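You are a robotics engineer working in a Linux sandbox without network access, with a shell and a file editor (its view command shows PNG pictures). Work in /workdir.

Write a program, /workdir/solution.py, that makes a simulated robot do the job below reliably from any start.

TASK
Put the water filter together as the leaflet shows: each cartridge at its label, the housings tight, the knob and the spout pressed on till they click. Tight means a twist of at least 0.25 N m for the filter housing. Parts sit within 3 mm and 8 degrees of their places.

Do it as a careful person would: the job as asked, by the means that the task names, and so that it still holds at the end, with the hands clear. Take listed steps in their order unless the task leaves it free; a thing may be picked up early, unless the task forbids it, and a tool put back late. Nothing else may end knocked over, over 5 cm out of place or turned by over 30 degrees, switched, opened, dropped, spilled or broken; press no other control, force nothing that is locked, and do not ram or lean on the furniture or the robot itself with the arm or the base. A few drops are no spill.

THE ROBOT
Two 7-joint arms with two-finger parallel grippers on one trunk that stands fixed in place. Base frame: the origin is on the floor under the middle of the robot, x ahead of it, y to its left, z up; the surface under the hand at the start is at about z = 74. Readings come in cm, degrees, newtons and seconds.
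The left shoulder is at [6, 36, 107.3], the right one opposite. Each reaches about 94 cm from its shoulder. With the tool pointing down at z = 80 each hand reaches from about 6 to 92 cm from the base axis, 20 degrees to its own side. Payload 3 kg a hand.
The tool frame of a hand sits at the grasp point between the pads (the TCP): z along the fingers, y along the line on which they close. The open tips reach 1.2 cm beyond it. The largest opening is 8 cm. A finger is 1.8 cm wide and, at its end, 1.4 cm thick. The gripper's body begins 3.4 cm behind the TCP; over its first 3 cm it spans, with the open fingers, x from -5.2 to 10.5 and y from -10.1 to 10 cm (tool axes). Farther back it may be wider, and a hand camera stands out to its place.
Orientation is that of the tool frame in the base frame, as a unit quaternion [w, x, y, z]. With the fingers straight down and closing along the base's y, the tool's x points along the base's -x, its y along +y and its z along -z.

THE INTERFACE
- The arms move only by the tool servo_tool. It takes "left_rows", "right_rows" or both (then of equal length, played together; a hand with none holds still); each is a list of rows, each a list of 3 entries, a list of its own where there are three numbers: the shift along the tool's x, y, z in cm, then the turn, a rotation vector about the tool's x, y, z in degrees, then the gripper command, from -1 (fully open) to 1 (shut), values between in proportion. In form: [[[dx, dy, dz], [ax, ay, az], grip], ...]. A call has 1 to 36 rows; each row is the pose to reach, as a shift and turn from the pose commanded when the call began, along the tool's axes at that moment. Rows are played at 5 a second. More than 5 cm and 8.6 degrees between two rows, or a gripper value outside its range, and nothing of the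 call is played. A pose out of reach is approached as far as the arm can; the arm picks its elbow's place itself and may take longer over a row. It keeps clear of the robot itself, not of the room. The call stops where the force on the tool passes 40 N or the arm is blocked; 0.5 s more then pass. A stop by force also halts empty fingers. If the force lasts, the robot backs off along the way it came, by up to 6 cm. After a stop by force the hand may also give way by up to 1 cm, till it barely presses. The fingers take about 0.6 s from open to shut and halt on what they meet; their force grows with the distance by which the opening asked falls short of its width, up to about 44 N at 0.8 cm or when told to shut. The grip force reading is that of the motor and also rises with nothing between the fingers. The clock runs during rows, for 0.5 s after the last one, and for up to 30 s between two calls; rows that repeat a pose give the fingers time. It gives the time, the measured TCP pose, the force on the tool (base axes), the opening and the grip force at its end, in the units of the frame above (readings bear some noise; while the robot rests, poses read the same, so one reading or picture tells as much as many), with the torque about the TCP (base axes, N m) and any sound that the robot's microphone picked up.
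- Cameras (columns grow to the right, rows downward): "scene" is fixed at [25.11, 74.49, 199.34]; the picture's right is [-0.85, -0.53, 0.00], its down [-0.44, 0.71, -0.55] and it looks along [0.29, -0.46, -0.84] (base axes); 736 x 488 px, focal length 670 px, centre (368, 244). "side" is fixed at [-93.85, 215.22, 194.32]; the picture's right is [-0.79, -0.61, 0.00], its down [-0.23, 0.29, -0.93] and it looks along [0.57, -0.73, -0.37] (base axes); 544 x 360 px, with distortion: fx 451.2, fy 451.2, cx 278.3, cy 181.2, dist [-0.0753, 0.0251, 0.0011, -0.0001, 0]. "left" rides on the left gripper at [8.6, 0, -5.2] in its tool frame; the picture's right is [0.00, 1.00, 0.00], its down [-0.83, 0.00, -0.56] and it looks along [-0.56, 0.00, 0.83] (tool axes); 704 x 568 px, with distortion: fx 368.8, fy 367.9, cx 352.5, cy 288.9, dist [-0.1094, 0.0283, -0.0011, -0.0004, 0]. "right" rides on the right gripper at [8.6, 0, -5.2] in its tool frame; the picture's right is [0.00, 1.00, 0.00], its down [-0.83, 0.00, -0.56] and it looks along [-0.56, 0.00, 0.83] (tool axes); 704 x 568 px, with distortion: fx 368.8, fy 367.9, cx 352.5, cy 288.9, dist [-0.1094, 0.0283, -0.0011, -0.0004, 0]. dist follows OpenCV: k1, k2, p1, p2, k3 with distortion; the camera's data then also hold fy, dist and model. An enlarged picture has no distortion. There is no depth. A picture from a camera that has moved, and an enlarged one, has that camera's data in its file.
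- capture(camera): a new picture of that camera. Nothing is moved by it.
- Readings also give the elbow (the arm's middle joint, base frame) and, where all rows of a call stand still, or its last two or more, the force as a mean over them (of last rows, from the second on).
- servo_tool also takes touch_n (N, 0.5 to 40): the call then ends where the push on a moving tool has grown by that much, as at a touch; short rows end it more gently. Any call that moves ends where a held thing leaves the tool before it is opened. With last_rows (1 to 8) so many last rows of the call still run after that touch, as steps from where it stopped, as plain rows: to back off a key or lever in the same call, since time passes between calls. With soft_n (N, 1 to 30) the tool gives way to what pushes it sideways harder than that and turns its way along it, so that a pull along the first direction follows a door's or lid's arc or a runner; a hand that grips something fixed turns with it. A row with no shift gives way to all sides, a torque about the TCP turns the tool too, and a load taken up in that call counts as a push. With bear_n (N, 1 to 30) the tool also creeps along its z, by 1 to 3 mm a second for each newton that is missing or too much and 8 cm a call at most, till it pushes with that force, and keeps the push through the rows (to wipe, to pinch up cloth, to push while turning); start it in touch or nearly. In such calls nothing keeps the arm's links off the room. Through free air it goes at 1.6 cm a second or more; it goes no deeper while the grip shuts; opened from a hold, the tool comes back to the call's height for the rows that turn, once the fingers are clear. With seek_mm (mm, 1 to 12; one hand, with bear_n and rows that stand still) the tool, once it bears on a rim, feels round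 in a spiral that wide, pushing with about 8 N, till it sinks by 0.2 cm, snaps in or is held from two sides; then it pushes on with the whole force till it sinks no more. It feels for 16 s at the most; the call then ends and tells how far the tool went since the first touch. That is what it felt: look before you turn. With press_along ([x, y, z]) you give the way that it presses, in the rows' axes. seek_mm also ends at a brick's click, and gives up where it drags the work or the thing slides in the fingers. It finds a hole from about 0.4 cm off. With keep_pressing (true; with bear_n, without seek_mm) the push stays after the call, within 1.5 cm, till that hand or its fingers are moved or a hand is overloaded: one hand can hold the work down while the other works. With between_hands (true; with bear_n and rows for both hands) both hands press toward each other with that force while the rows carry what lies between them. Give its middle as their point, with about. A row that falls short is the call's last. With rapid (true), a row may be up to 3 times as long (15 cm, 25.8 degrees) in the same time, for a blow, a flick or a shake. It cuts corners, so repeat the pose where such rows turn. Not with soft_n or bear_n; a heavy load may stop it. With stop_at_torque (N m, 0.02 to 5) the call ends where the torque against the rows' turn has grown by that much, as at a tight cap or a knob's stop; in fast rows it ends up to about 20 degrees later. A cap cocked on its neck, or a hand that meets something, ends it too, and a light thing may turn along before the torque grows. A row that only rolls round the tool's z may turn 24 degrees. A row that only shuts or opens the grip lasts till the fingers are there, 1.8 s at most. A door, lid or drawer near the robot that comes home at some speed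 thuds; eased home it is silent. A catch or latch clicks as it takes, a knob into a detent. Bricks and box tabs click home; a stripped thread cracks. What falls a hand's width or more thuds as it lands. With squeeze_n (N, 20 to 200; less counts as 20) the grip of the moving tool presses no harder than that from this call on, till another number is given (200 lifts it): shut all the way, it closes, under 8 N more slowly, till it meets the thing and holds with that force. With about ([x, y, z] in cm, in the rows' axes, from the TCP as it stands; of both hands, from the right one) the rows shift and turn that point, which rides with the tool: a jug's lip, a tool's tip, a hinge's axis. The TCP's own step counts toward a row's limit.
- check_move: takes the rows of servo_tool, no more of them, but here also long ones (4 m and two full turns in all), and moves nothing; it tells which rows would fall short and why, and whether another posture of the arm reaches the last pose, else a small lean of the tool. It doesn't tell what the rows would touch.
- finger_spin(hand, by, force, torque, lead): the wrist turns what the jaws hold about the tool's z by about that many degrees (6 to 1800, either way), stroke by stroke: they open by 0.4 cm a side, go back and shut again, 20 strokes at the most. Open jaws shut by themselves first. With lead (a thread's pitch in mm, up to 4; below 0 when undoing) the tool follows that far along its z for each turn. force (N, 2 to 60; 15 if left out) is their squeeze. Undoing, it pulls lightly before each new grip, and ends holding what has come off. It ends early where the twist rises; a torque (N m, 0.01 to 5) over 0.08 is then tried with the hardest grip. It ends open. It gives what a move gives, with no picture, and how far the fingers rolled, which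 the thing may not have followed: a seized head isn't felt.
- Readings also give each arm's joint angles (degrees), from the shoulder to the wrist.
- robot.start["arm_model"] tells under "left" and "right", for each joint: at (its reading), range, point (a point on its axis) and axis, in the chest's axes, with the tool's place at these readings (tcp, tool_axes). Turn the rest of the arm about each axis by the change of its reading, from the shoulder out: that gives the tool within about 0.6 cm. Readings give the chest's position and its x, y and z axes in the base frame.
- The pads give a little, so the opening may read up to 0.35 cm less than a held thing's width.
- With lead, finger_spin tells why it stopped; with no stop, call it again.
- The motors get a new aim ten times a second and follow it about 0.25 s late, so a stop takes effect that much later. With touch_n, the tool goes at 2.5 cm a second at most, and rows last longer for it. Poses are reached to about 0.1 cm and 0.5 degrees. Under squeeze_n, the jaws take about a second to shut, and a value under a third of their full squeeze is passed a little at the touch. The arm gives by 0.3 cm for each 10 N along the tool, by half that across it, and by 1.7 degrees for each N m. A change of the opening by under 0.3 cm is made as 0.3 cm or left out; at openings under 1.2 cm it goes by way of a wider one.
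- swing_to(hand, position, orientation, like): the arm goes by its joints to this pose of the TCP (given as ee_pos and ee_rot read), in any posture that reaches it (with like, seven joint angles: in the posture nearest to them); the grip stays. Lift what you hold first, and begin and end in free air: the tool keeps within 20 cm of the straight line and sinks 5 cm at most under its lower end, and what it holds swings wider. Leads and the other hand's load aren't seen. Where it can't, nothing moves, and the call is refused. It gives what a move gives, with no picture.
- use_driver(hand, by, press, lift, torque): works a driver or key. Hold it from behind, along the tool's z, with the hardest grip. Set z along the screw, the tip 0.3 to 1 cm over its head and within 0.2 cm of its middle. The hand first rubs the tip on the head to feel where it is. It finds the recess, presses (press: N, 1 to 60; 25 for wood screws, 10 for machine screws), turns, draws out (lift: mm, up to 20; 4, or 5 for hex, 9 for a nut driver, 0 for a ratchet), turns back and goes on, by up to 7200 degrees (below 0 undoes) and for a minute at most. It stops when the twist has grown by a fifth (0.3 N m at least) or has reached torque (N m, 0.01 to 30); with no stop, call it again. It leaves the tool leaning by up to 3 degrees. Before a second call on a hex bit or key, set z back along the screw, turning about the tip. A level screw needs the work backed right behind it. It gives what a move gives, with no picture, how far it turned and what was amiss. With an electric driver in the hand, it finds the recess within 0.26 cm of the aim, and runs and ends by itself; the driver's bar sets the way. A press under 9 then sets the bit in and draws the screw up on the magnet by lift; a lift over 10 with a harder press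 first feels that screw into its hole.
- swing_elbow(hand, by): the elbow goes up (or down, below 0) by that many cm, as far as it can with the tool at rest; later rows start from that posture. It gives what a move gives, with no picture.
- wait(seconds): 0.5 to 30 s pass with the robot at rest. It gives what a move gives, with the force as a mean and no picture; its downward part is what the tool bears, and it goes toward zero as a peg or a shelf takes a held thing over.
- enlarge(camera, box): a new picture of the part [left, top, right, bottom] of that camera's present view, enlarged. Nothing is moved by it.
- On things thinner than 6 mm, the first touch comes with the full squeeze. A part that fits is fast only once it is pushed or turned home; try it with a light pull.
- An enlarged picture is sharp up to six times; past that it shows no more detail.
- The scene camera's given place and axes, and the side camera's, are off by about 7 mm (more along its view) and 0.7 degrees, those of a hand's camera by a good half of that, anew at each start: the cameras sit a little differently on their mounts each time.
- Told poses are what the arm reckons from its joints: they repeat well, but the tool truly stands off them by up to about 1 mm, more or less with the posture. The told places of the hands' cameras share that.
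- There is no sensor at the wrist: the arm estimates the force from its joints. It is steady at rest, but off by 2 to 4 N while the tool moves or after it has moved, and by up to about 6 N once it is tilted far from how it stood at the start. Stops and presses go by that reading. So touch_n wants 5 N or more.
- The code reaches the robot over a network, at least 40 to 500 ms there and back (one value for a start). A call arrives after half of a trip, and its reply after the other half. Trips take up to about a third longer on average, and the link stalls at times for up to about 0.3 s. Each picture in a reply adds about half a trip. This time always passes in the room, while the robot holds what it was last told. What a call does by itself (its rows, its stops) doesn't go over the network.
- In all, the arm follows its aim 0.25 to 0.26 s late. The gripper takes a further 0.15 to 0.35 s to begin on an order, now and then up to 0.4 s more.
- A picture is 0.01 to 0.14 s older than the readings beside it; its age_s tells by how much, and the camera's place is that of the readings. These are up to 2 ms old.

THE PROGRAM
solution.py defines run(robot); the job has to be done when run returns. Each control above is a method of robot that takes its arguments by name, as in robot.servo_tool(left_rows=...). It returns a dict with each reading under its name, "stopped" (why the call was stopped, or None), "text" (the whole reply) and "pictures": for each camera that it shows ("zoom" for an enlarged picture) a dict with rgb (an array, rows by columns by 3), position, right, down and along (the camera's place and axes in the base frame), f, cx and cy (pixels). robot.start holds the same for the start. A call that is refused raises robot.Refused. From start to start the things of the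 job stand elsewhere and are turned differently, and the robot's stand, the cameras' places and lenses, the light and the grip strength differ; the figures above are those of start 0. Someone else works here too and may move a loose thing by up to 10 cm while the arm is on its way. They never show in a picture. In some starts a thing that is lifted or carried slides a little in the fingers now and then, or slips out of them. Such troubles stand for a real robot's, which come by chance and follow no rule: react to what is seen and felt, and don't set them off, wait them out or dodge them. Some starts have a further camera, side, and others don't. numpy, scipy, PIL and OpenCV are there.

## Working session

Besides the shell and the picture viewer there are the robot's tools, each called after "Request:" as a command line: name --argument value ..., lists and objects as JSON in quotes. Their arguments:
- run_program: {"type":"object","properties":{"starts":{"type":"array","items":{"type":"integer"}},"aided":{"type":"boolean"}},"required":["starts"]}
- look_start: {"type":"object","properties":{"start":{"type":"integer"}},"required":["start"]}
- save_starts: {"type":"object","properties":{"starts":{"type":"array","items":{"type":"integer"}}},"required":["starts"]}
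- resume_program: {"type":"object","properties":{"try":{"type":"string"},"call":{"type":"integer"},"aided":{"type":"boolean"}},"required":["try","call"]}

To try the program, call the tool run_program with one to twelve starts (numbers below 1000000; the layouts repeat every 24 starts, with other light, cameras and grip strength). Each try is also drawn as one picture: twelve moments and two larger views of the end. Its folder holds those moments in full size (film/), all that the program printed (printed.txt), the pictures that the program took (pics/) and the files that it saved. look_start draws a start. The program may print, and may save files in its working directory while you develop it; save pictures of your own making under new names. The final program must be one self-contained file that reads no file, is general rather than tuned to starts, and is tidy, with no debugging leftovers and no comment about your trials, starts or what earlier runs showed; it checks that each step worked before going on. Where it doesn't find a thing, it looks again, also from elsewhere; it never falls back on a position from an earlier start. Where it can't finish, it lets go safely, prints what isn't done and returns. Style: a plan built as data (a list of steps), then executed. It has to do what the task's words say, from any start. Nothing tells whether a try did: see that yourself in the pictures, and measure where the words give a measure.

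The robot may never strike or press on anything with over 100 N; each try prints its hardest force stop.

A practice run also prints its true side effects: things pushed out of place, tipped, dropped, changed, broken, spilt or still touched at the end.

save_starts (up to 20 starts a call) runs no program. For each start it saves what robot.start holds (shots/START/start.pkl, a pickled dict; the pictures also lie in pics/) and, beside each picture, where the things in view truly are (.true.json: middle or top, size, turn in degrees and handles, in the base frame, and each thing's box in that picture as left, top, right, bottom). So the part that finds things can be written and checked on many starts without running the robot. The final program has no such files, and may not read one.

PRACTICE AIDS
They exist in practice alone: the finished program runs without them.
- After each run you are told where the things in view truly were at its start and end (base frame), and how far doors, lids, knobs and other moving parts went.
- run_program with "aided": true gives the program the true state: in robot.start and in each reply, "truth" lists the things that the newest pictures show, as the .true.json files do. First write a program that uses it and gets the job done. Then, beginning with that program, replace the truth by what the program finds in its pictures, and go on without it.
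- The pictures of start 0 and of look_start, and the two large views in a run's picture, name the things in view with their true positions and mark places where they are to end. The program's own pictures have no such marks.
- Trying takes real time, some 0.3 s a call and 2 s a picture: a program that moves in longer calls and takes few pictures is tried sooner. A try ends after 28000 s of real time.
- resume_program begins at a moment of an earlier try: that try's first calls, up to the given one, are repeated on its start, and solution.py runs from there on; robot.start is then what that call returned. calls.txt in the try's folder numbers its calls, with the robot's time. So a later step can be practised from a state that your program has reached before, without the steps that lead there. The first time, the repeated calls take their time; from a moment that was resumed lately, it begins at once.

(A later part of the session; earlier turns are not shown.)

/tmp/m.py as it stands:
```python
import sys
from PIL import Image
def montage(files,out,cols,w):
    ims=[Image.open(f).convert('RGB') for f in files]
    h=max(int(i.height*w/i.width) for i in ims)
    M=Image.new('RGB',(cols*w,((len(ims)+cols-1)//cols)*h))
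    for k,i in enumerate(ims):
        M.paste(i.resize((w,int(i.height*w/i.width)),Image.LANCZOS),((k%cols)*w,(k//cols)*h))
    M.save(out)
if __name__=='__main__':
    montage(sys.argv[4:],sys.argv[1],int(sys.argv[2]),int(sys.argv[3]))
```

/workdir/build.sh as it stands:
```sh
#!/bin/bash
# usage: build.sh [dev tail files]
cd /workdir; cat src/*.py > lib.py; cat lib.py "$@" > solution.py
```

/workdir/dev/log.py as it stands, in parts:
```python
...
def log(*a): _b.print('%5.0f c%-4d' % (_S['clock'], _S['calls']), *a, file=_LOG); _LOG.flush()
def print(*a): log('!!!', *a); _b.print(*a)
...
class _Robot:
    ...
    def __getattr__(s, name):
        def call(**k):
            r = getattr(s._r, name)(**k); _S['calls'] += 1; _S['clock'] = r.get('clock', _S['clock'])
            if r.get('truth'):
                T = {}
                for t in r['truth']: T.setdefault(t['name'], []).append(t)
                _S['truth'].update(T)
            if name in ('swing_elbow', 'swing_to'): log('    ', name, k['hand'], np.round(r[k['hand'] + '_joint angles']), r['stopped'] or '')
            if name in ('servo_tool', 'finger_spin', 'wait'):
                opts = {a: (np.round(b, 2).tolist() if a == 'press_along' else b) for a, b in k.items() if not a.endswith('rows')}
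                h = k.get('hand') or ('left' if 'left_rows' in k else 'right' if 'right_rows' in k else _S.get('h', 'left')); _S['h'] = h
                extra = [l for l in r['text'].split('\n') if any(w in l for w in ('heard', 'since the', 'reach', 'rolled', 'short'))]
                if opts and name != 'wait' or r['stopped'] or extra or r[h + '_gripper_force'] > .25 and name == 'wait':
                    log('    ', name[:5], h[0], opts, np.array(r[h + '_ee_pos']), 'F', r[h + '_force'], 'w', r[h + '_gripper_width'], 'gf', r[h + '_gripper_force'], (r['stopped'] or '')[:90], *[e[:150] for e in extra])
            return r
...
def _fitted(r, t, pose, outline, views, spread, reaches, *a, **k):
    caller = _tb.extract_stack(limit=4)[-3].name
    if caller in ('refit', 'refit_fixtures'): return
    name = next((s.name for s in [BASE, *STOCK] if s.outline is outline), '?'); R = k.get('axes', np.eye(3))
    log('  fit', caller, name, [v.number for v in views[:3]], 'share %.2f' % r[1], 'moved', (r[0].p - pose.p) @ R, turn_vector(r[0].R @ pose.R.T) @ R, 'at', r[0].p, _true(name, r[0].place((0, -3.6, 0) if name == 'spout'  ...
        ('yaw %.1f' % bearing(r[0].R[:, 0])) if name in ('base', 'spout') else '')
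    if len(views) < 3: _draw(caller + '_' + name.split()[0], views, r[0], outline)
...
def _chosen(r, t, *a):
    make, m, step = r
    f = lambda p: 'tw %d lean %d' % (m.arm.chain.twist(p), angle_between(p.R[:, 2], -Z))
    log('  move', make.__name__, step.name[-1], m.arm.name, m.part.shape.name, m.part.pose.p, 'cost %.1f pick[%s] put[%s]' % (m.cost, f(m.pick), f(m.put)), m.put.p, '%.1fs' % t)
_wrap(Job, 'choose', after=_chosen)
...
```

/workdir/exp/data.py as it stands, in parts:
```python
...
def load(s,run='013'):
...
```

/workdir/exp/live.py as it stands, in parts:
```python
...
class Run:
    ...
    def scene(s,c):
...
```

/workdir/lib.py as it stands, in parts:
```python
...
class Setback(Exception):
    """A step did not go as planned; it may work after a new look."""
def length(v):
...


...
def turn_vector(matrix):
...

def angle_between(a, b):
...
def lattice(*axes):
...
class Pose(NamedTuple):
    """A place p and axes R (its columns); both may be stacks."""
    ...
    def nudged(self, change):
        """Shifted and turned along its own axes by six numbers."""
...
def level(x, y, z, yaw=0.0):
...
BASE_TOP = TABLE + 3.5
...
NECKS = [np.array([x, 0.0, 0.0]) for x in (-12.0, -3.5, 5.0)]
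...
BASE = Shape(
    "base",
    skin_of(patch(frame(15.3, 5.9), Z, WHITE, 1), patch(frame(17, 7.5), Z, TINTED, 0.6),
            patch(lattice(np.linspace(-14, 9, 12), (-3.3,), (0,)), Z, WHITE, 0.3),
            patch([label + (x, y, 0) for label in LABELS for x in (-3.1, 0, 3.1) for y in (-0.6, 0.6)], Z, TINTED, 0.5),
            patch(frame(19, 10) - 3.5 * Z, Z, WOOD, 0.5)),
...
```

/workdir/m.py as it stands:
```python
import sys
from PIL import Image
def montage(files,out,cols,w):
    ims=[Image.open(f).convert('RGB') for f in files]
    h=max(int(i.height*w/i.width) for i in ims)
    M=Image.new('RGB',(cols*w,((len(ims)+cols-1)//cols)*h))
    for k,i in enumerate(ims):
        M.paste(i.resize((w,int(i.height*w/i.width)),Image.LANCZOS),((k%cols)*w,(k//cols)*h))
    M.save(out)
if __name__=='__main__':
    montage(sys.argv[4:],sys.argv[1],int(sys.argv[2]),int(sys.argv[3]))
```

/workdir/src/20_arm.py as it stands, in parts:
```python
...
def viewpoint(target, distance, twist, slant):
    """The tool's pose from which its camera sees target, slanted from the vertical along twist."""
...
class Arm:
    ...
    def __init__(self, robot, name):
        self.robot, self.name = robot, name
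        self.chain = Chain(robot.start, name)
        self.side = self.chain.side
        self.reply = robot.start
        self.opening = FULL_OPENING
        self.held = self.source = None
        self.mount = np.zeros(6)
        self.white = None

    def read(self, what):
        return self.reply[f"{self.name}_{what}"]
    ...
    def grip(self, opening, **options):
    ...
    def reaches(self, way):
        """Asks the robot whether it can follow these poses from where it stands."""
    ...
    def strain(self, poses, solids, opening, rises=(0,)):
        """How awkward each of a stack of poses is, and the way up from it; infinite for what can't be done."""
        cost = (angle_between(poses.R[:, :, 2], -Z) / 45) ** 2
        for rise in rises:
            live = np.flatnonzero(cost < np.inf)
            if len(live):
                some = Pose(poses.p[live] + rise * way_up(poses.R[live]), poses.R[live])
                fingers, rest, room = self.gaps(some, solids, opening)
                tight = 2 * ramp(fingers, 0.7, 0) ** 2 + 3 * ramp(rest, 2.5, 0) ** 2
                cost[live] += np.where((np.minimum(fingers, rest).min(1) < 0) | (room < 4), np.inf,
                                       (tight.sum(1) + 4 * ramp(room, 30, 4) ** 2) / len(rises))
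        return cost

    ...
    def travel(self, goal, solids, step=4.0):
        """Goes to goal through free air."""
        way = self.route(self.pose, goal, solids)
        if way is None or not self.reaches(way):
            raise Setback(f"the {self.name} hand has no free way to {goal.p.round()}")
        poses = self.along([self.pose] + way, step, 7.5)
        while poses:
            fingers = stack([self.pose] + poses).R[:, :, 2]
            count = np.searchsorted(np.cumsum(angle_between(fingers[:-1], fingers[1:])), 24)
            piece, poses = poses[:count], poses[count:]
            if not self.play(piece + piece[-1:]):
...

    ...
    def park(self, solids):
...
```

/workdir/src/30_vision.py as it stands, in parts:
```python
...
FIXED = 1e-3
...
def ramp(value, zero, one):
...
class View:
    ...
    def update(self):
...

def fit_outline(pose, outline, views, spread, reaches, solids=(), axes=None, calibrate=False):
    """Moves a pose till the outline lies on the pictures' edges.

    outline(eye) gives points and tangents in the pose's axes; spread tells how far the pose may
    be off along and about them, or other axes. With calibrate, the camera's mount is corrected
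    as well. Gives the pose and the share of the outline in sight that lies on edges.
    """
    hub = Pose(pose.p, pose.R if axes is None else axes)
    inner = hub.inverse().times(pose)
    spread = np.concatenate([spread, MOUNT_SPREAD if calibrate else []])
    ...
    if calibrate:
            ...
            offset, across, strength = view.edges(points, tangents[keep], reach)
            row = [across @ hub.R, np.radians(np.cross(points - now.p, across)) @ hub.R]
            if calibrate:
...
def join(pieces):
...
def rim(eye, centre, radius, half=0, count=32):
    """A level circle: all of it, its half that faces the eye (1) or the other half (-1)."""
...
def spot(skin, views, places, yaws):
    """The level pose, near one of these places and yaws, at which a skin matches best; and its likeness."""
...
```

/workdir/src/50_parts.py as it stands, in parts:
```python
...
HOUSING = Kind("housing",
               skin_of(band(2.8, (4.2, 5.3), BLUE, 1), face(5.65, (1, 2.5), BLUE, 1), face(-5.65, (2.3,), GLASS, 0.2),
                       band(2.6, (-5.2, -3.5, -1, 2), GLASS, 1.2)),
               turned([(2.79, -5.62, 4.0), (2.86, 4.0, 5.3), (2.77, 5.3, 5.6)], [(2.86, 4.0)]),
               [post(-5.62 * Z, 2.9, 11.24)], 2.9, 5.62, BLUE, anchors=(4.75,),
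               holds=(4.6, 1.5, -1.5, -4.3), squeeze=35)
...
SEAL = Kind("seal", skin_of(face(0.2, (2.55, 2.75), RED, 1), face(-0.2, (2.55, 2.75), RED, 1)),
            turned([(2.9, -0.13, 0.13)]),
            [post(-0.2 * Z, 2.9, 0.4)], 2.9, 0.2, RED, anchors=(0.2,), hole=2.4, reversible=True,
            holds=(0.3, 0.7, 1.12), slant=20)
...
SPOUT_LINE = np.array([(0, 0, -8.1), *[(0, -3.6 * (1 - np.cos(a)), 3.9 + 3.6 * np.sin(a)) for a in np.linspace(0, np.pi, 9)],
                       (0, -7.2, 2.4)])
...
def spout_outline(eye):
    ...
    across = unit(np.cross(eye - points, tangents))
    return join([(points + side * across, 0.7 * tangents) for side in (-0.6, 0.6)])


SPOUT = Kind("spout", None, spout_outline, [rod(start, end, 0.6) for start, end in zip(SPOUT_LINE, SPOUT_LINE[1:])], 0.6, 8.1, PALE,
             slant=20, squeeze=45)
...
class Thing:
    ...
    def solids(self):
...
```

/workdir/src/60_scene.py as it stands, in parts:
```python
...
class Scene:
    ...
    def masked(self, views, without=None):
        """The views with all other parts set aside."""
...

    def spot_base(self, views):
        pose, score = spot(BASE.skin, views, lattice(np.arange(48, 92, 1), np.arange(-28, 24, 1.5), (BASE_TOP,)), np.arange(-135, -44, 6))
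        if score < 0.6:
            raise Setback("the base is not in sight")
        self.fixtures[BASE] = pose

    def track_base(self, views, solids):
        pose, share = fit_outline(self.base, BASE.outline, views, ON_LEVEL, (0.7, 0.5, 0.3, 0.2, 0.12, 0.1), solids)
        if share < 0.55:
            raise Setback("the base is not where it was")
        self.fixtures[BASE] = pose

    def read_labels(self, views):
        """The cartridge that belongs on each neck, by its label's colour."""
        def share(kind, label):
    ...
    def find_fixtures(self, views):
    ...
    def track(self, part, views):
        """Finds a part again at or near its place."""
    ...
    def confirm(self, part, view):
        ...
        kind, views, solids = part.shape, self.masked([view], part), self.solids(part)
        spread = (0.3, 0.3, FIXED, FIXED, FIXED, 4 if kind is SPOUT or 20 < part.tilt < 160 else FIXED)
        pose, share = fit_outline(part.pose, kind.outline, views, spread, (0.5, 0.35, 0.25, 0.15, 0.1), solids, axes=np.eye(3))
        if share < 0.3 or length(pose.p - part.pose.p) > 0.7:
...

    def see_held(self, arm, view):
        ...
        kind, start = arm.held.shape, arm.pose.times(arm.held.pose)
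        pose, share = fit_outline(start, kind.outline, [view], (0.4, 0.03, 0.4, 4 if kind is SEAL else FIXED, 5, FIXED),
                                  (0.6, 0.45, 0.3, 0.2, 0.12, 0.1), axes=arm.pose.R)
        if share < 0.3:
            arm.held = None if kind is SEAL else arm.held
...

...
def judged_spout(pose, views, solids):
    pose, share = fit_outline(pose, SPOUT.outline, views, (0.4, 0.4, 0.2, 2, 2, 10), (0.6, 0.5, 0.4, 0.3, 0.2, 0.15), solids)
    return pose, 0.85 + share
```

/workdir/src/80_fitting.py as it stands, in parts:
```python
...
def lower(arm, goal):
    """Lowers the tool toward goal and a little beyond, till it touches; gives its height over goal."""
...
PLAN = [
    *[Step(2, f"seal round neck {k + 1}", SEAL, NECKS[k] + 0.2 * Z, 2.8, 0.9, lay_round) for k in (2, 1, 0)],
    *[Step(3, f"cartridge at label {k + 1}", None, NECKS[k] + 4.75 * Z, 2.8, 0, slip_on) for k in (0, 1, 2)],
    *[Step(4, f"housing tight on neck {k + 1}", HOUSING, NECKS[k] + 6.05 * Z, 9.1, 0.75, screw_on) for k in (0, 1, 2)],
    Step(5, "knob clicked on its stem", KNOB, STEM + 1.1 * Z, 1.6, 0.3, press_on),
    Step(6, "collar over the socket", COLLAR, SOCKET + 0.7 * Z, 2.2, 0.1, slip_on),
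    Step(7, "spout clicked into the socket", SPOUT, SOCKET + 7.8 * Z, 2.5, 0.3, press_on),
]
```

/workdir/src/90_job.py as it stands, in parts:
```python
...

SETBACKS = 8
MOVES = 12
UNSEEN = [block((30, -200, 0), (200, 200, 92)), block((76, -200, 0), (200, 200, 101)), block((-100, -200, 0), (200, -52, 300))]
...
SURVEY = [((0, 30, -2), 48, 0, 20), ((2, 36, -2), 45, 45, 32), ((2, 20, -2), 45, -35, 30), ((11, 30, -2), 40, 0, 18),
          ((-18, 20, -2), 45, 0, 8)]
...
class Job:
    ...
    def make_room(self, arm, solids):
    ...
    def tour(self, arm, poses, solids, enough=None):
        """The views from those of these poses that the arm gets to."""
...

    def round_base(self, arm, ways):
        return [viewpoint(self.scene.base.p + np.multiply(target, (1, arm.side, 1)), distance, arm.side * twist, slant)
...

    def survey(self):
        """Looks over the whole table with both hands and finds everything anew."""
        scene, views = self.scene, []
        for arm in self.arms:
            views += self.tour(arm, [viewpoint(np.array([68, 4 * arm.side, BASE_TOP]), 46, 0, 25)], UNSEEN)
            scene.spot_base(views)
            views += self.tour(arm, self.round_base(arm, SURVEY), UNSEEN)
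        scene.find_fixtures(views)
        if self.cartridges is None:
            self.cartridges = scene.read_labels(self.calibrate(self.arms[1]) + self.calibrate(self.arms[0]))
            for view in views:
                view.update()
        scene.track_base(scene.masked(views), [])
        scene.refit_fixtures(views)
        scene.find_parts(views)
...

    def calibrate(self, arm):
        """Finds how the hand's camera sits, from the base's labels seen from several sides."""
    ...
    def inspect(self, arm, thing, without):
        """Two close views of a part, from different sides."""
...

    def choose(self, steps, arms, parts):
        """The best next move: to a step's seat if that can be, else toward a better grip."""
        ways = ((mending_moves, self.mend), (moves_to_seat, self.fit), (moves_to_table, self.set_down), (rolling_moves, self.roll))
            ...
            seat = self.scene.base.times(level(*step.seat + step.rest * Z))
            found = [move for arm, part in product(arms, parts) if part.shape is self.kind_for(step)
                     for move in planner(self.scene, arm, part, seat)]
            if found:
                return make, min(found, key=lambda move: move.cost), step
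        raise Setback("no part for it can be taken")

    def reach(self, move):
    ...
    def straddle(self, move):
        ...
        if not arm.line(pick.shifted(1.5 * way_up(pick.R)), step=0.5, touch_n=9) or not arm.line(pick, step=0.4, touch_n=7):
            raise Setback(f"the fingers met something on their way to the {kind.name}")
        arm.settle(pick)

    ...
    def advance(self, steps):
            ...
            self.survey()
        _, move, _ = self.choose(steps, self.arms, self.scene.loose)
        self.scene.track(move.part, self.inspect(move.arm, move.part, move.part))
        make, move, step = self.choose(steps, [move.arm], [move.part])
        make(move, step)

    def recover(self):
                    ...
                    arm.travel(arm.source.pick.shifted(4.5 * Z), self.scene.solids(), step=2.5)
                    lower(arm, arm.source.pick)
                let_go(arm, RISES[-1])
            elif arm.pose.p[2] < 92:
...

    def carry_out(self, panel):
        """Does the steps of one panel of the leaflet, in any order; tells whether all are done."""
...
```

```bash
cd /workdir; python3 - <<'E'
def sub(p,a,b,n=1):
    s=open(p).read(); assert s.count(a)>=1,(p,a); open(p,'w').write(s.replace(a,b))
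V='src/30_vision.py'
sub(V,"def fit_outline(pose, outline, views, spread, reaches, solids=(), axes=None, calibrate=False):","def fit_outline(pose, outline, views, spread, reaches, solids=(), hub=None, calibrate=False):")
sub(V,"be off along and about them, or other axes.","be off along and about them, or those of hub.")
sub(V,"    hub = Pose(pose.p, pose.R if axes is None else axes)\n","    hub = hub or pose\n")
sub(V,"np.radians(np.cross(points - now.p, across)) @ hub.R]","np.radians(np.cross(points - hub.nudged(change).p, across)) @ hub.R]")
S='src/60_scene.py'
sub(S,"solids, axes=np.eye(3))","solids, level(*part.pose.p))")
sub(S,'''        pose, share = fit_outline(start, kind.outline, [view], (0.4, 0.03, 0.4, 4 if kind is SEAL else FIXED, 5, FIXED),
                                  (0.6, 0.45, 0.3, 0.2, 0.12, 0.1), axes=arm.pose.R)
''','''        spread = {SEAL: (0.4, 0.03, 0.4, 4, 5, FIXED), SPOUT: (0.1, 0.03, 0.05, 1, 2, FIXED)}.get(kind, (0.4, 0.03, 0.4, FIXED, 5, FIXED))
        pose, share = fit_outline(start, kind.outline, [view], spread, (0.6, 0.45, 0.3, 0.2, 0.12, 0.1), hub=arm.pose)
''')
sub(S,"(0.4, 0.4, 0.2, 2, 2, 10)","(0.4, 0.4, 0.03, 1.5, 1.5, 10)")
sub(S,'''    def spot_base(self, views):
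        pose, score = spot(BASE.skin, views, lattice(np.arange(48, 92, 1), np.arange(-28, 24, 1.5), (BASE_TOP,)), np.arange(-135, -44, 6))
        if score < 0.6:
            raise Setback("the base is not in sight")
        self.fixtures[BASE] = pose
''','''    def spot_base(self, views):
        pose, score = spot(BASE.skin, views, lattice(np.arange(48, 92, 1), np.arange(-28, 24, 1.5), (BASE_TOP,)), np.arange(-135, -44, 6))
        if score < 0.6:
            raise Setback("the base is not in sight")
        self.fixtures[BASE] = pose

    def find_base(self, views):
        """Finds the base where it was, or else anywhere on the table."""
        try:
            self.track_base(self.masked(views), [])
        except Setback:
            self.spot_base(views)
            self.track_base(self.masked(views), [])
''')
P='src/50_parts.py'
sub(P,"    return join([(points + side * across, 0.7 * tangents) for side in (-0.6, 0.6)])","    return join([(points + side * across, 0.7 * tangents) for side in (-0.6, 0.6)] + [rim(eye, SPOUT_LINE[0], 0.6, 1, 24)])")
A='src/20_arm.py'
sub(A,"        self.white = None\n","        self.white = None\n        self.shunned = []\n")
sub(A,"""        cost = (angle_between(poses.R[:, :, 2], -Z) / 45) ** 2
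""","""        cost = (angle_between(poses.R[:, :, 2], -Z) / 45) ** 2
        for pose in self.shunned:
            cost += 8 * ramp(length(turn_vector(poses.R @ pose.R.T)), 40, 10) * (length(poses.p - pose.p) < 8)
""")
sub(A,"""        if way is None or not self.reaches(way):
""","""        if way is None or not self.reaches(way):
            self.shunned.append(goal)
""")
F='src/80_fitting.py'
sub(F,"SOCKET + 7.8 * Z, 2.5, 0.3, press_on)","SOCKET + 8.1 * Z, 2.2, 0.1, press_on)")
J='src/90_job.py'
sub(J,'''        scene, views = self.scene, []
        for arm in self.arms:
            views += self.tour(arm, [viewpoint(np.array([68, 4 * arm.side, BASE_TOP]), 46, 0, 25)], UNSEEN)
            scene.spot_base(views)
            views += self.tour(arm, self.round_base(arm, SURVEY), UNSEEN)
        scene.find_fixtures(views)
        if self.cartridges is None:
            self.cartridges = scene.read_labels(self.calibrate(self.arms[1]) + self.calibrate(self.arms[0]))
            for view in views:
                view.update()
        scene.track_base(scene.masked(views), [])
''','''        scene, views, solids = self.scene, [], self.unseen()
        for arm in self.arms:
            views += self.tour(arm, [viewpoint(np.array([68, 4 * arm.side, BASE_TOP]), 46, 0, 25)], solids)
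            if self.cartridges is None:
                scene.spot_base(views)
            views += self.tour(arm, self.round_base(arm, SURVEY), solids)
        scene.find_fixtures(views)
        if self.cartridges is None:
            self.cartridges = scene.read_labels(self.calibrate(self.arms[1]) + self.calibrate(self.arms[0]))
            for view in views:
                view.update()
        scene.find_base(views)
''')
sub(J,'''    def round_base(self, arm, ways):''','''    def unseen(self):
        """The room to keep out of while it is not known where things are."""
        return UNSEEN if self.cartridges is None else self.scene.solids() + UNSEEN[:1]

    def round_base(self, arm, ways):''')
sub(J,'''    def choose(self, steps, arms, parts):
        """The best next move: to a step's seat if that can be, else toward a better grip."""''','''    def choose(self, steps, parts, near=None):
        """The best next move, to a step's seat if that can be, else toward a better grip; the near arm is favoured."""''')
sub(J,"product(arms, parts) if","product(self.arms, parts) if")
sub(J,'''                return make, min(found, key=lambda move: move.cost), step
        raise Setback("no part for it can be taken")
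''','''                return make, min(found, key=lambda move: move.cost - 2 * (move.arm is near)), step
        return None, None, None
''')
sub(J,'''        _, move, _ = self.choose(steps, self.arms, self.scene.loose)
        self.scene.track(move.part, self.inspect(move.arm, move.part, move.part))
        make, move, step = self.choose(steps, [move.arm], [move.part])
        make(move, step)
''','''        _, move, _ = self.choose(steps, self.scene.loose)
        if move is None:
            raise Setback("no part for it can be taken")
        self.scene.track(move.part, self.inspect(move.arm, move.part, move.part))
        make, move, step = self.choose(steps, [move.part], move.arm)
        if move:
            self.make_room(move.arm, self.scene.solids())
            make(move, step)
''')
sub(J,'''            raise Setback(f"the fingers met something on their way to the {kind.name}")
''','''            arm.shunned.append(pick)
            raise Setback(f"the fingers met something on their way to the {kind.name}")
''')
sub(J,"                    lower(arm, arm.source.pick)\n","                    (slip_on if arm.held.shape is SPOUT else lower)(arm, arm.source.pick)\n")
L='dev/log.py'
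sub(L,"R = k.get('axes', np.eye(3))","R = k['hub'].R if 'hub' in k else np.eye(3)")
sub(L,"    make, m, step = r\n","    make, m, step = r\n    if m is None: return log('  move none')\n")
E
cat > dev/t_spout.py <<'E'
def _run(robot):
    job = Job(robot); job.survey(); sc = job.scene
    for panel in (PLAN[9:10], PLAN[10:11]):
        job.carry_out(panel)
    for k in range(3):
        sc.fitted.append(Thing(HOUSING, level(*NECKS[k] + 6.05 * Z)))
    job.carry_out(PLAN[11:])
    for arm in job.arms: arm.park(sc.solids())
E
sed -i 's/^SETBACKS = 8/SETBACKS = 8/' src/90_job.py; cat dev/t_spout.py > /tmp/t.py; echo "SETBACKS = 2" >> /tmp/t.py; ./build.sh dev/log.py /tmp/t.py; python3 -c "import lib"
```

```text
(no output)
```

Request:
run_program --starts '[27,25]' --aided true

```text
start 27: the program ran to its end; ended at 265 s after 191 calls; force stops 0; side effects: none; picture: runs/023_start27/film.png
truly, at the start (base frame, cm): filter base middle [65.7, 0.0, 77.1], turned -90.0 degrees; housing seal middle [61.0, 40.3, 76.3], turned -96.0 degrees; sediment cartridge middle [80.2, 33.3, 78.7], turned 113.0 degrees; housing seal middle [60.0, 31.8, 76.3], turned -96.0 degrees; carbon cartridge middle [66.9, 26.0, 79.9], turned -1.0 degrees; housing seal middle [59.1, 23.4, 76.3], turned -96.0 degrees; mineral cartridge middle [69.5, 40.1, 79.9], turned 70.0 degrees; spout collar middle [54.2, -6.5, 74.7], turned 49.0 degrees; filter housing middle [73.9, -23.8, 77.9], turned -168.0 degrees; filter housing middle [82.0, -38.8, 77.4], turned -61.0 degrees; filter housing middle [74.0, -50.8, 76.9], turned 14.0 degrees; flow knob middle [63.1, -22.9, 76.3], turned -117.0 degrees; swivel spout middle [61.6, -40.5, 83.2], turned -90.0 degrees;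 housing board middle [67.4, -33.0, 76.3], turned -90.0 degrees; cartridge board middle [65.0, 31.3, 75.2], turned -96.0 degrees
truly, at the end (base frame, cm): filter base middle [65.8, 0.0, 77.1], turned -90.0 degrees; housing seal middle [61.0, 40.3, 76.3], turned -96.0 degrees; sediment cartridge middle [80.2, 33.3, 78.7], turned 113.0 degrees; housing seal middle [60.0, 31.8, 76.3], turned -96.0 degrees; carbon cartridge middle [66.9, 26.0, 79.9], turned -1.0 degrees; housing seal middle [59.1, 23.4, 76.3], turned -96.0 degrees; mineral cartridge middle [69.5, 40.1, 79.9], turned 70.0 degrees; spout collar middle [63.0, -12.6, 78.2], turned 57.0 degrees; filter housing middle [73.9, -23.8, 77.9], turned -168.0 degrees; filter housing middle [82.0, -38.8, 77.4], turned -61.0 degrees; filter housing middle [74.0, -50.8, 76.9], turned 14.0 degrees; flow knob middle [69.4, -12.5, 78.6], turned -155.0 degrees; swivel spout middle [59.5, -12.5, 85.6], turned -91.0 degrees; cartridge board middle [65.0, 31.3, 75.2], turned -96.0 degrees

start 25: the program ran to its end; ended at 266 s after 183 calls; force stops 0; side effects: none; picture: runs/023_start25/film.png
truly, at the start (base frame, cm): filter base middle [74.2, -1.0, 77.1], turned -86.0 degrees; housing seal middle [74.1, 39.1, 76.3], turned -97.0 degrees; sediment cartridge middle [86.4, 27.8, 79.9], turned 14.0 degrees; housing seal middle [73.1, 30.6, 76.3], turned -97.0 degrees; carbon cartridge middle [86.2, 18.5, 79.9], turned -153.0 degrees; housing seal middle [72.1, 22.2, 76.3], turned -97.0 degrees; mineral cartridge middle [80.8, 32.8, 79.9], turned 2.0 degrees; spout collar middle [65.3, -29.2, 75.5], turned 66.0 degrees; filter housing middle [75.0, -25.1, 78.0], turned 179.0 degrees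; filter housing middle [92.2, -35.7, 76.9], turned -31.0 degrees; filter housing middle [77.7, -47.6, 77.7], turned -158.0 degrees; flow knob middle [68.4, -24.1, 76.3], turned 27.0 degrees; swivel spout middle [68.5, -40.1, 83.2], turned -99.0 degrees; cartridge board middle [78.1, 30.0, 75.2], turned -97.0 degrees; housing board middle [75.5, -33.6, 76.3], turned -99.0 degrees
truly, at the end (base frame, cm): filter base middle [74.2, -1.0, 77.1], turned -86.0 degrees; housing seal middle [74.1, 39.1, 76.3], turned -97.0 degrees; sediment cartridge middle [86.4, 27.8, 79.9], turned 14.0 degrees; housing seal middle [73.1, 30.6, 76.3], turned -97.0 degrees; carbon cartridge middle [86.2, 18.5, 79.9], turned -153.0 degrees; housing seal middle [72.1, 22.2, 76.3], turned -97.0 degrees; mineral cartridge middle [80.8, 32.8, 79.9], turned 2.0 degrees; spout collar middle [72.2, -13.7, 78.2], turned 123.0 degrees; filter housing middle [75.0, -25.1, 78.0], turned 179.0 degrees; filter housing middle [92.2, -35.7, 76.9], turned -31.0 degrees; filter housing middle [77.7, -47.6, 77.7], turned -158.0 degrees; flow knob middle [78.6, -13.3, 78.6], turned 28.0 degrees; swivel spout middle [68.5, -40.1, 83.2], turned -99.0 degrees
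spout clicked into the socket: the right hand has no free way to [ 71. -41.  95.]
spout clicked into the socket: the right hand has no free way to [ 71. -41.  95.]
```

```bash
cd /workdir; for s in 27 25; do awk '/===== spout/{f=1} f' runs/023_start$s/log.txt | cut -c1-250 | head -40; echo; done; ls runs/023_start27/*.jpg | tail -9; python3 m.py v/a.png 3 640 $(ls runs/023_start27/d*_{confirm_spout,see_held_spout,track_base_base,check_seat_spout}.jpg | sort | tail -8 | head -6)
```

```text
  203 c153  ===== spout clicked into the socket real 233 cpu 26
  203 c153    move fit t right spout [ 65.04 -40.5   83.3 ] cost 5.3 pick[tw 178 lean 0] put[tw 179 lean 0] [ 62.61 -12.47  91.3 ] 0.3s
  210 c156       swing_elbow left [ 11. -48. -13. 158. -10.  70.   6.] 
  217 c162    fit judged_spout spout [159, 162] share 0.52 moved [0.1  0.05 0.  ] [-0.73  1.86  1.74] at [ 65.14 -40.45  83.3 ] TRUE d [ 0.06 -0.03 -0.16] tilt 1 yaw -90.0 yaw -89.7
  217 c162    track spout [ 65.14 -40.45  83.3 ] tilt 1 TRUE d [-3.54 -0.05 -0.1 ] tilt 1 yaw -90.0 0.2s
  217 c162    move fit t right spout [ 65.14 -40.45  83.3 ] cost 5.5 pick[tw 180 lean 1] put[tw 179 lean 0] [ 62.61 -12.47  91.3 ] 0.2s
  222 c165    fit confirm spout [165] share 0.49 moved [-0.29 -0.03 -0.  ] [-0.   -0.    1.67] at [ 64.85 -40.48  83.3 ] TRUE d [ 0.35  0.1  -0.16] tilt 1 yaw -90.0 yaw -88.0
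  224 c166       servo r {'touch_n': 9} [ 64.49 -40.43  90.41] F [-0.6, 1.8, 2.3] w 2.61 gf 0.1 
  226 c167       servo r {'touch_n': 7} [ 64.5  -40.41  88.9 ] F [-1.8, 2.4, 1.8] w 2.61 gf 0.0 
  227 c168       servo r {'squeeze_n': 45} [ 64.51 -40.42  88.91] F [-1.6, 2.2, 2.0] w 1.13 gf 39.9 
  228 c169       wait r {'seconds': 0.5} [ 64.51 -40.42  88.91] F [-1.5, 2.1, 2.0] w 1.13 gf 39.7 
  236 c173       swing_elbow right [   4.   20.   20.  112.   -9.   50. -152.] 
  236 c174    fit see_held spout [174] share 0.61 moved [ 0.22 -0.04 -0.02] [ 0.39  2.06 -0.  ] at [ 63.15 -12.41  89.27] TRUE d [ 0.15  0.04 -0.05] tilt 2 yaw -90.0 yaw -89.5
  236 c174    fit track_base base [174] share 0.75 moved [-0.11 -0.06  0.  ] [-0.    0.   -0.01] at [65.77 -0.03 77.5 ] TRUE d [ 0.03  0.03 -0.4 ] tilt 0 yaw -90.0 yaw -90.1
  242 c178       servo r {'touch_n': 6} [ 62.53 -12.51  91.34] F [1.8, 0.6, 2.5] w 1.13 gf 40.6 stopped in row 11 (right hand): the force on the tool changed by as much as was asked; the
  246 c179       servo r {'bear_n': 25, 'press_along': [0.03, -0.0, 1.0]} [ 62.53 -12.47  91.24] F [-7.3, -2.7, 23.6] w 1.13 gf 39.7  heard: snap
  249 c182    travel failed: the right hand has no free way to [ 58. -13. 101.]
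  259 c188    fit track_base base [185, 188] share 0.88 moved [0.02 0.02 0.  ] [0.   0.   0.02] at [65.79 -0.01 77.5 ] TRUE d [ 0.01  0.01 -0.4 ] tilt 0 yaw -90.0 yaw -90.1
  259 c188    fit check_seat spout [185, 188] share 0.59 moved [ 0.06 -0.06 -0.1 ] [-0.42  0.54 -0.21] at [ 63.03 -12.57  85.5 ] TRUE d [0.07 0.05 0.07] tilt 0 yaw -91.0 yaw -90.3
  265 c191       swing_elbow right [  9. -48. -11. 158.  -9.  70.   5.] 
  265 c191  END real 293 cpu 29

  197 c130  ===== spout clicked into the socket real 223 cpu 26
  197 c130    move fit t right spout [ 71.85 -40.78  83.3 ] cost 5.0 pick[tw 168 lean 1] put[tw 183 lean 0] [ 71.65 -13.72  91.3 ] 0.2s
  204 c136    fit judged_spout spout [133, 136] share 0.46 moved [0.05 0.17 0.  ] [-0.49  0.4   3.39] at [ 71.9  -40.61  83.3 ] TRUE d [ 0.16 -0.02 -0.07] tilt 1 yaw -99.0 yaw -98.5
  204 c136    track spout [ 71.9  -40.61  83.3 ] tilt 1 TRUE d [-3.4   0.51 -0.1 ] tilt 1 yaw -99.0 0.1s
  204 c136    move fit t right spout [ 71.9  -40.61  83.3 ] cost 5.1 pick[tw 171 lean 0] put[tw 183 lean 0] [ 71.65 -13.72  91.3 ] 0.2s
  204 c137    travel failed: the right hand has no free way to [ 71. -41.  95.]
  204 c137  !!! spout clicked into the socket: the right hand has no free way to [ 71. -41.  95.]
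  210 c140       swing_elbow right [  7. -48. -10. 159.  -8.  69.   3.] 
  223 c152    travel failed: the left hand has no free way to [ 80.  29. 106.]
  243 c170    travel failed: the right hand has no free way to [ 80. -31. 106.]
  245 c173    fit track_base base [143, 146, 149] share 0.79 moved [-0.07 -0.03 -0.  ] [-0.   -0.    0.07] at [74.01 -1.06 77.5 ] TRUE d [ 0.19  0.06 -0.4 ] tilt 0 yaw -86.0 yaw -86.2
  245 c173    fit judged_spout spout [143, 146, 149] share 0.49 moved [-0.03  0.05 -0.01] [ 0.06 -0.3  -0.39] at [ 71.78 -40.59  83.29] TRUE d [ 0.27 -0.11 -0.08] tilt 1 yaw -99.0 yaw -99.6
  245 c173  parts (5 s cpu, total 36)
  245 c173       sediment cartridge [86.44 27.73 79.95] tilt 0 TRUE d [-0.04  0.07 -0.05] tilt 0 yaw 14.0
  245 c173       carbon cartridge [86.24 18.36 79.95] tilt 0 TRUE d [-0.04  0.14 -0.05] tilt 0 yaw -153.0
  245 c173       mineral cartridge [80.9  32.74 79.95] tilt 0 TRUE d [-0.1   0.06 -0.05] tilt 0 yaw 2.0
  245 c173       spout [ 71.78 -40.59  83.29] tilt 0 TRUE d [-3.28  0.49 -0.09] tilt 1 yaw -99.0
  245 c173       seal [72.13 22.14 76.3 ] tilt 0 TRUE d [-0.03  0.06  0.  ] tilt 0 yaw -97.0
  245 c173       seal [73.2  30.55 76.3 ] tilt 0 TRUE d [-0.1   0.05  0.  ] tilt 0 yaw -97.0
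  245 c173       seal [74.19 38.99 76.3 ] tilt 0 TRUE d [-0.09  0.11 -0.  ] tilt 0 yaw -97.0
  245 c173    move fit t right spout [ 71.78 -40.59  83.29] cost 10.8 pick[tw 170 lean 19] put[tw 183 lean 19] [ 71.59 -13.75  91.3 ] 0.1s
  260 c179    fit judged_spout spout [176, 179] share 0.44 moved [ 0.12 -0.03  0.  ] [ 0.03 -0.1   1.26] at [ 71.9  -40.62  83.29] TRUE d [ 0.16 -0.   -0.07] tilt 1 yaw -99.0 yaw -98.4
  260 c179    track spout [ 71.9  -40.62  83.29] tilt 0 TRUE d [-3.4   0.52 -0.09] tilt 1 yaw -99.0 0.2s
  260 c179    move fit t right spout [ 71.9  -40.62  83.29] cost 10.9 pick[tw 171 lean 19] put[tw 183 lean 19] [ 71.59 -13.75  91.3 ] 0.1s
  260 c180    travel failed: the right hand has no free way to [ 71. -41.  95.]
  260 c180  !!! spout clicked into the socket: the right hand has no free way to [ 71. -41.  95.]
  266 c183       swing_elbow right [  5. -48.  -8. 158.  -6.  69.   2.] 
  266 c183  END real 289 cpu 37

runs/023_start27/d0162_judged_spout_spout.jpg
runs/023_start27/d0162_track.jpg
runs/023_start27/d0165_confirm_spout.jpg
runs/023_start27/d0174_see_held_spout.jpg
runs/023_start27/d0174_track_base_base.jpg
runs/023_start27/d0185_check_seat_spout.jpg
runs/023_start27/d0185_track_base_base.jpg
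runs/023_start27/d0188_check_seat_spout.jpg
runs/023_start27/d0188_track_base_base.jpg
```

View /workdir/v/a.png

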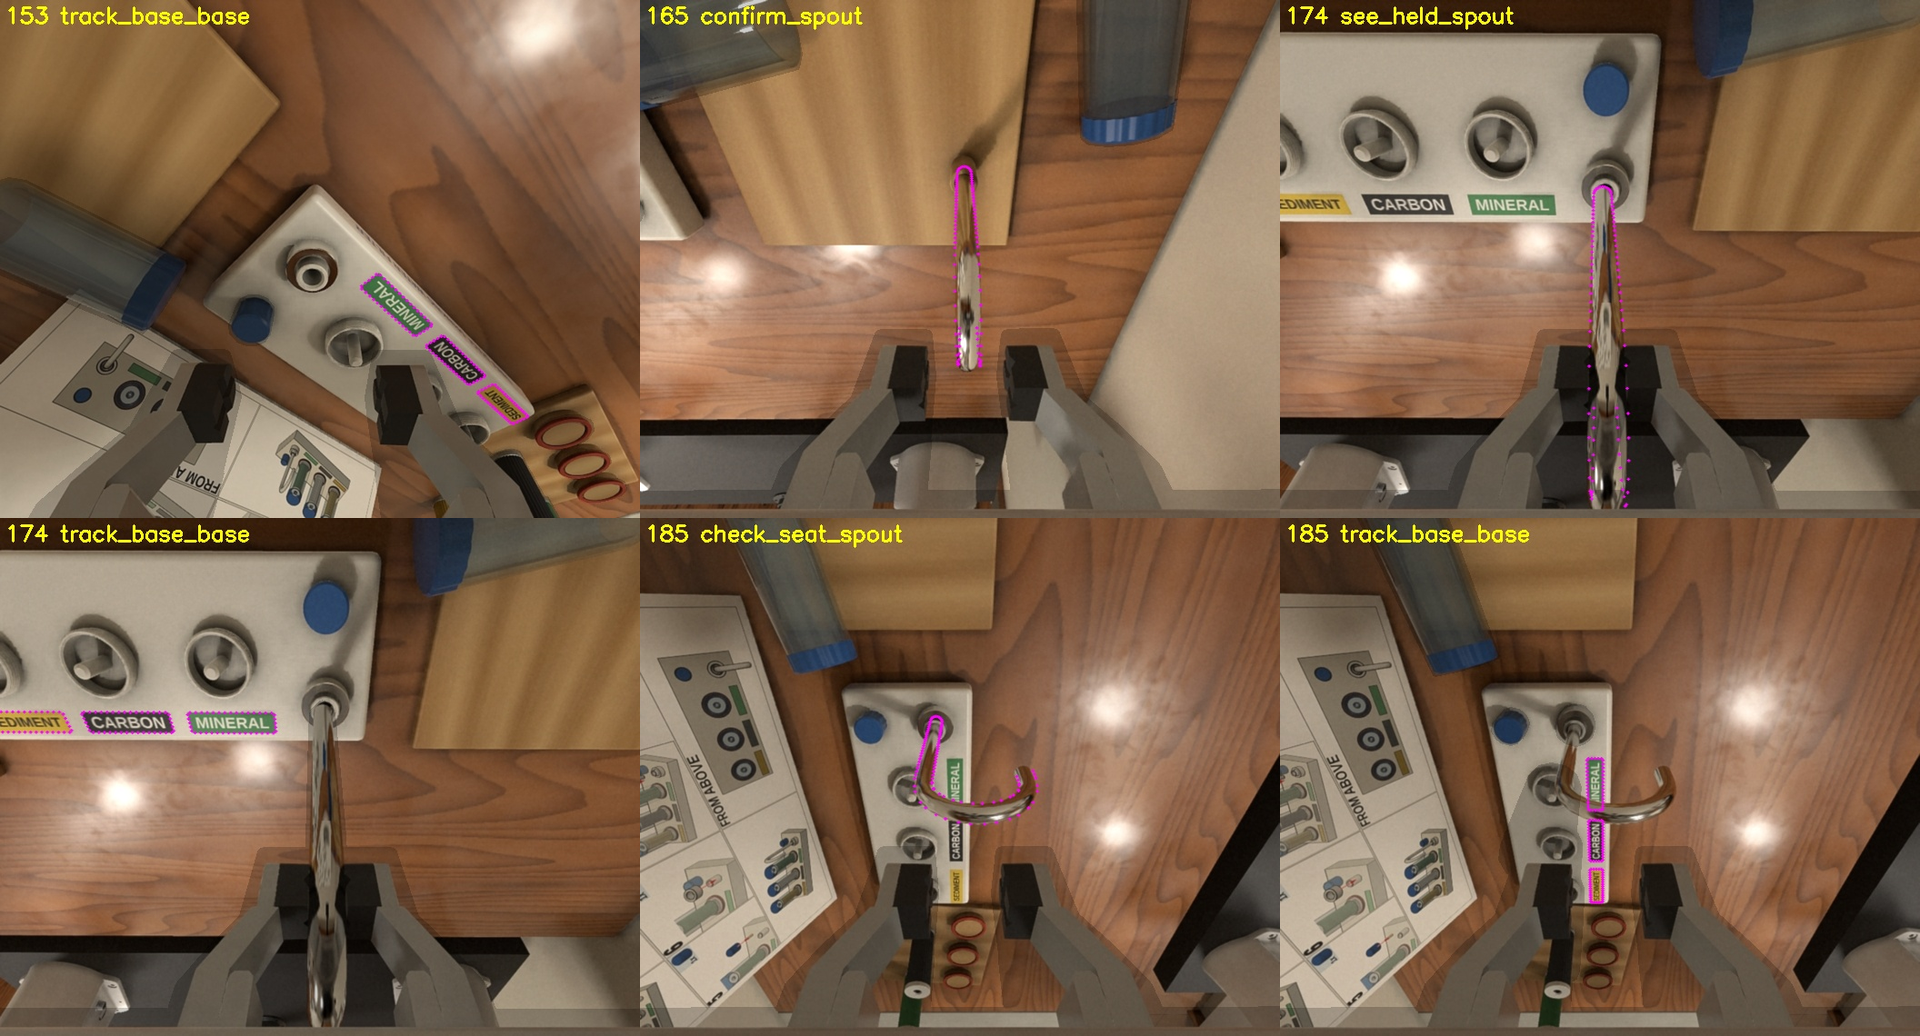

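```bash
cd /workdir; sed -n '130,138p' runs/023_start25/calls.txt | cut -c1-400; ls runs/023_start25 | grep -v jpg; python3 -c "
import pickle
s=pickle.load(open('shots/1/start.pkl','rb'))
for h in ('left','right'): print(s['arm_model'][h]['range'], s['arm_model'][h]['at'])
"; grep -rn "would fall short" --include=*.txt runs | head -5 | cut -c1-500
```

```text
130 196.7 s enlarge
131 197.6 s check_move
132 200.2 s servo_tool
133 200.3 s enlarge
134 200.5 s check_move
135 204.1 s servo_tool
136 204.2 s enlarge
137 204.9 s check_move
138 205.0 s check_move
calls.txt
film
film.png
log.txt
meta.pkl
pics
printed.txt
solution.py
[[-164.0, 164.0], [-99.0, 99.0], [-164.0, 164.0], [6.0, 174.0], [-164.0, 164.0], [-33.0, 179.0], [-209.0, 119.0]] [8.8, 1.32, 5.85, 120.43, -0.17, 58.25, 14.73]
[[-164.0, 164.0], [-99.0, 99.0], [-164.0, 164.0], [6.0, 174.0], [-164.0, 164.0], [-33.0, 179.0], [-209.0, 119.0]] [12.49, -10.78, 5.28, 129.73, 1.1, 60.91, 17.12]
runs/003_start3/printed.txt:30:{'stopped': None, 'text': 'right hand would fall short: row 2 (row 2: joint 2 at its end (1 is at the shoulder); short by 9.9 cm and 0.0 degrees; no clear posture reaches the last pose from here)', 'right hand would fall short': 'row 2 (row 2: joint 2 at its end (1 is at the shoulder); short by 9.9 cm and 0.0 degrees; no clear posture reaches the last pose from here)', 'pictures': {}}
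```

```bash
cd /workdir; grep "travel failed" runs/023_start25/log.txt | cut -c1-200; python3 - <<'E'
def sub(p,a,b,n=1):
    s=open(p).read(); assert s.count(a)>=1,(p,a); open(p,'w').write(s.replace(a,b))
L='dev/log.py'
sub(L,"            if name in ('swing_elbow', 'swing_to')","""            if name != 'check_move' and 'left_joint angles' in r: _S['q'] = {h: np.round(r[h + '_joint angles']) for h in ('left', 'right')}
            if name == 'check_move' and 'fall short' in r['text']: log('     check_move', len(list(k.values())[0]), _S['q'][list(k)[0][:-5]], r['text'][:400])
            if name in ('swing_elbow', 'swing_to')""")
S='src/60_scene.py'
sub(S,"        spread = (0.3, 0.3, FIXED, FIXED, FIXED, 4 if kind is SPOUT or 20 < part.tilt < 160 else FIXED)\n","""        spread = (0.06, 0.06, FIXED, FIXED, FIXED, 2) if kind is SPOUT else (0.3, 0.3, FIXED, FIXED, FIXED, 4 if 20 < part.tilt < 160 else FIXED)
""")
E
cat > dev/t_spout.py <<'E'
def _run(robot):
    job = Job(robot); job.survey(); sc = job.scene
    for k in range(3):
        sc.fitted.append(Thing(HOUSING, level(*NECKS[k] + 6.05 * Z)))
    job.carry_out(PLAN[11:])
    for arm in job.arms: arm.park(sc.solids())
SETBACKS = 1
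E
./build.sh dev/log.py dev/t_spout.py
```

```text
   16 c14     travel failed: the left hand has no free way to [ 80.  29. 106.]
   38 c32     travel failed: the right hand has no free way to [ 80. -31. 106.]
   55 c47     travel failed: the right hand has no free way to [73. -3. 91.]
   77 c65     travel failed: the left hand has no free way to [73.  1. 91.]
  204 c137    travel failed: the right hand has no free way to [ 71. -41.  95.]
  223 c152    travel failed: the left hand has no free way to [ 80.  29. 106.]
  243 c170    travel failed: the right hand has no free way to [ 80. -31. 106.]
  260 c180    travel failed: the right hand has no free way to [ 71. -41.  95.]
```

Request:
run_program --starts '[25,26]' --aided true

```text
start 25: the program crashed; ended at 161 s after 106 calls; force stops 0; side effects: none; picture: runs/024_start25/film.png
truly, at the start (base frame, cm): filter base middle [74.2, -1.0, 77.1], turned -86.0 degrees; housing seal middle [74.1, 39.1, 76.3], turned -97.0 degrees; sediment cartridge middle [86.4, 27.8, 79.9], turned 14.0 degrees; housing seal middle [73.1, 30.6, 76.3], turned -97.0 degrees; carbon cartridge middle [86.2, 18.5, 79.9], turned -153.0 degrees; housing seal middle [72.1, 22.2, 76.3], turned -97.0 degrees; mineral cartridge middle [80.8, 32.8, 79.9], turned 2.0 degrees; spout collar middle [65.3, -29.2, 75.5], turned 66.0 degrees; filter housing middle [75.0, -25.1, 78.0], turned 179.0 degrees; filter housing middle [92.2, -35.7, 76.9], turned -31.0 degrees; filter housing middle [77.7, -47.6, 77.7], turned -158.0 degrees; flow knob middle [68.4, -24.1, 76.3], turned 27.0 degrees; swivel spout middle [68.5, -40.1, 83.2], turned -99.0 degrees; cartridge board middle [78.1, 30.0, 75.2], turned -97.0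 degrees; housing board middle [75.5, -33.6, 76.3], turned -99.0 degrees
truly, at the end (base frame, cm): filter base middle [74.2, -0.9, 77.1], turned -86.0 degrees; housing seal middle [74.1, 39.1, 76.3], turned -97.0 degrees; sediment cartridge middle [86.4, 27.8, 79.9], turned 14.0 degrees; housing seal middle [73.1, 30.6, 76.3], turned -97.0 degrees; carbon cartridge middle [86.2, 18.5, 79.9], turned -153.0 degrees; housing seal middle [72.1, 22.2, 76.3], turned -97.0 degrees; mineral cartridge middle [80.8, 32.8, 79.9], turned 2.0 degrees; spout collar middle [65.3, -29.2, 75.5], turned 66.0 degrees; filter housing middle [75.0, -25.1, 78.0], turned 179.0 degrees; filter housing middle [92.2, -35.7, 76.9], turned -31.0 degrees; filter housing middle [77.7, -47.6, 77.7], turned -158.0 degrees; flow knob middle [68.4, -24.1, 76.3], turned 27.0 degrees; swivel spout middle [68.7, -13.9, 85.6], turned -85.0 degrees
Traceback (most recent call last):
  File "solution.py", line 1852, in run
    try: _run(_Robot(robot))
         ~~~~^^^^^^^^^^^^^^^
  File "solution.py", line 1860, in _run
    for arm in job.arms: arm.park(sc.solids())
                         ~~~~~~~~^^^^^^^^^^^^^
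  File "solution.py", line 445, in park
    self.travel(place, solids)
    ~~~~~~~~~~~^^^^^^^^^^^^^^^
  File "solution.py", line 1847, in _travel_logged
    try: return _travel(arm, *a, **k)
                ~~~~~~~^^^^^^^^^^^^^^
  File "solution.py", line 426, in travel
    raise Setback(f"the {self.name} hand was stopped on its way: {self.reply['stopped']}")
<run_path>.Setback: the right hand was stopped on its way: stopped in row 13 (right hand): the arm was blocked; the commanded pose is now the measured one

start 26: the program ran to its end; ended at 116 s after 83 calls; force stops 0; side effects: none; picture: runs/024_start26/film.png
truly, at the start (base frame, cm): filter base middle [67.9, -11.0, 77.1], turned -81.0 degrees; housing seal middle [62.4, 28.5, 76.3], turned -90.0 degrees; sediment cartridge middle [80.9, 25.1, 78.7], turned 147.0 degrees; housing seal middle [62.4, 20.0, 76.3], turned -90.0 degrees; carbon cartridge middle [83.5, 18.8, 75.9], turned 90.0 degrees; housing seal middle [62.4, 11.5, 76.3], turned -90.0 degrees; mineral cartridge middle [67.8, 35.7, 78.7], turned -54.0 degrees; spout collar middle [74.4, -55.6, 75.9], turned -26.0 degrees; filter housing middle [73.7, -35.4, 80.8], turned -91.0 degrees; filter housing middle [73.6, -44.2, 80.8], turned -91.0 degrees; filter housing middle [83.0, -49.5, 77.5], turned 0.0 degrees; flow knob middle [55.1, -33.4, 75.1], turned 24.0 degrees; swivel spout middle [62.2, -51.6, 83.2], turned -91.0 degrees; cartridge board middle [67.4, 20.0, 75.2], turned -90.0 degrees; housing board middle [68.1, -44.2, 76.3], turned -91.0 degrees
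truly, at the end (base frame, cm): filter base middle [67.9, -11.0, 77.1], turned -81.0 degrees; housing seal middle [62.4, 28.5, 76.3], turned -90.0 degrees; sediment cartridge middle [80.9, 25.1, 78.7], turned 147.0 degrees; housing seal middle [62.4, 20.0, 76.3], turned -90.0 degrees; carbon cartridge middle [83.5, 18.8, 75.9], turned 90.0 degrees; housing seal middle [62.4, 11.5, 76.3], turned -90.0 degrees; mineral cartridge middle [67.8, 35.7, 78.7], turned -54.0 degrees; spout collar middle [74.4, -55.6, 75.9], turned -26.0 degrees; filter housing middle [73.7, -35.4, 80.8], turned -91.0 degrees; filter housing middle [73.6, -44.2, 80.8], turned -91.0 degrees; filter housing middle [83.0, -49.5, 77.5], turned 0.0 degrees; flow knob middle [55.1, -33.4, 75.1], turned 24.0 degrees; swivel spout middle [62.2, -51.6, 83.2], turned -91.0 degrees
spout clicked into the socket: the right hand has no free way to [ 65. -51.  95.]
```

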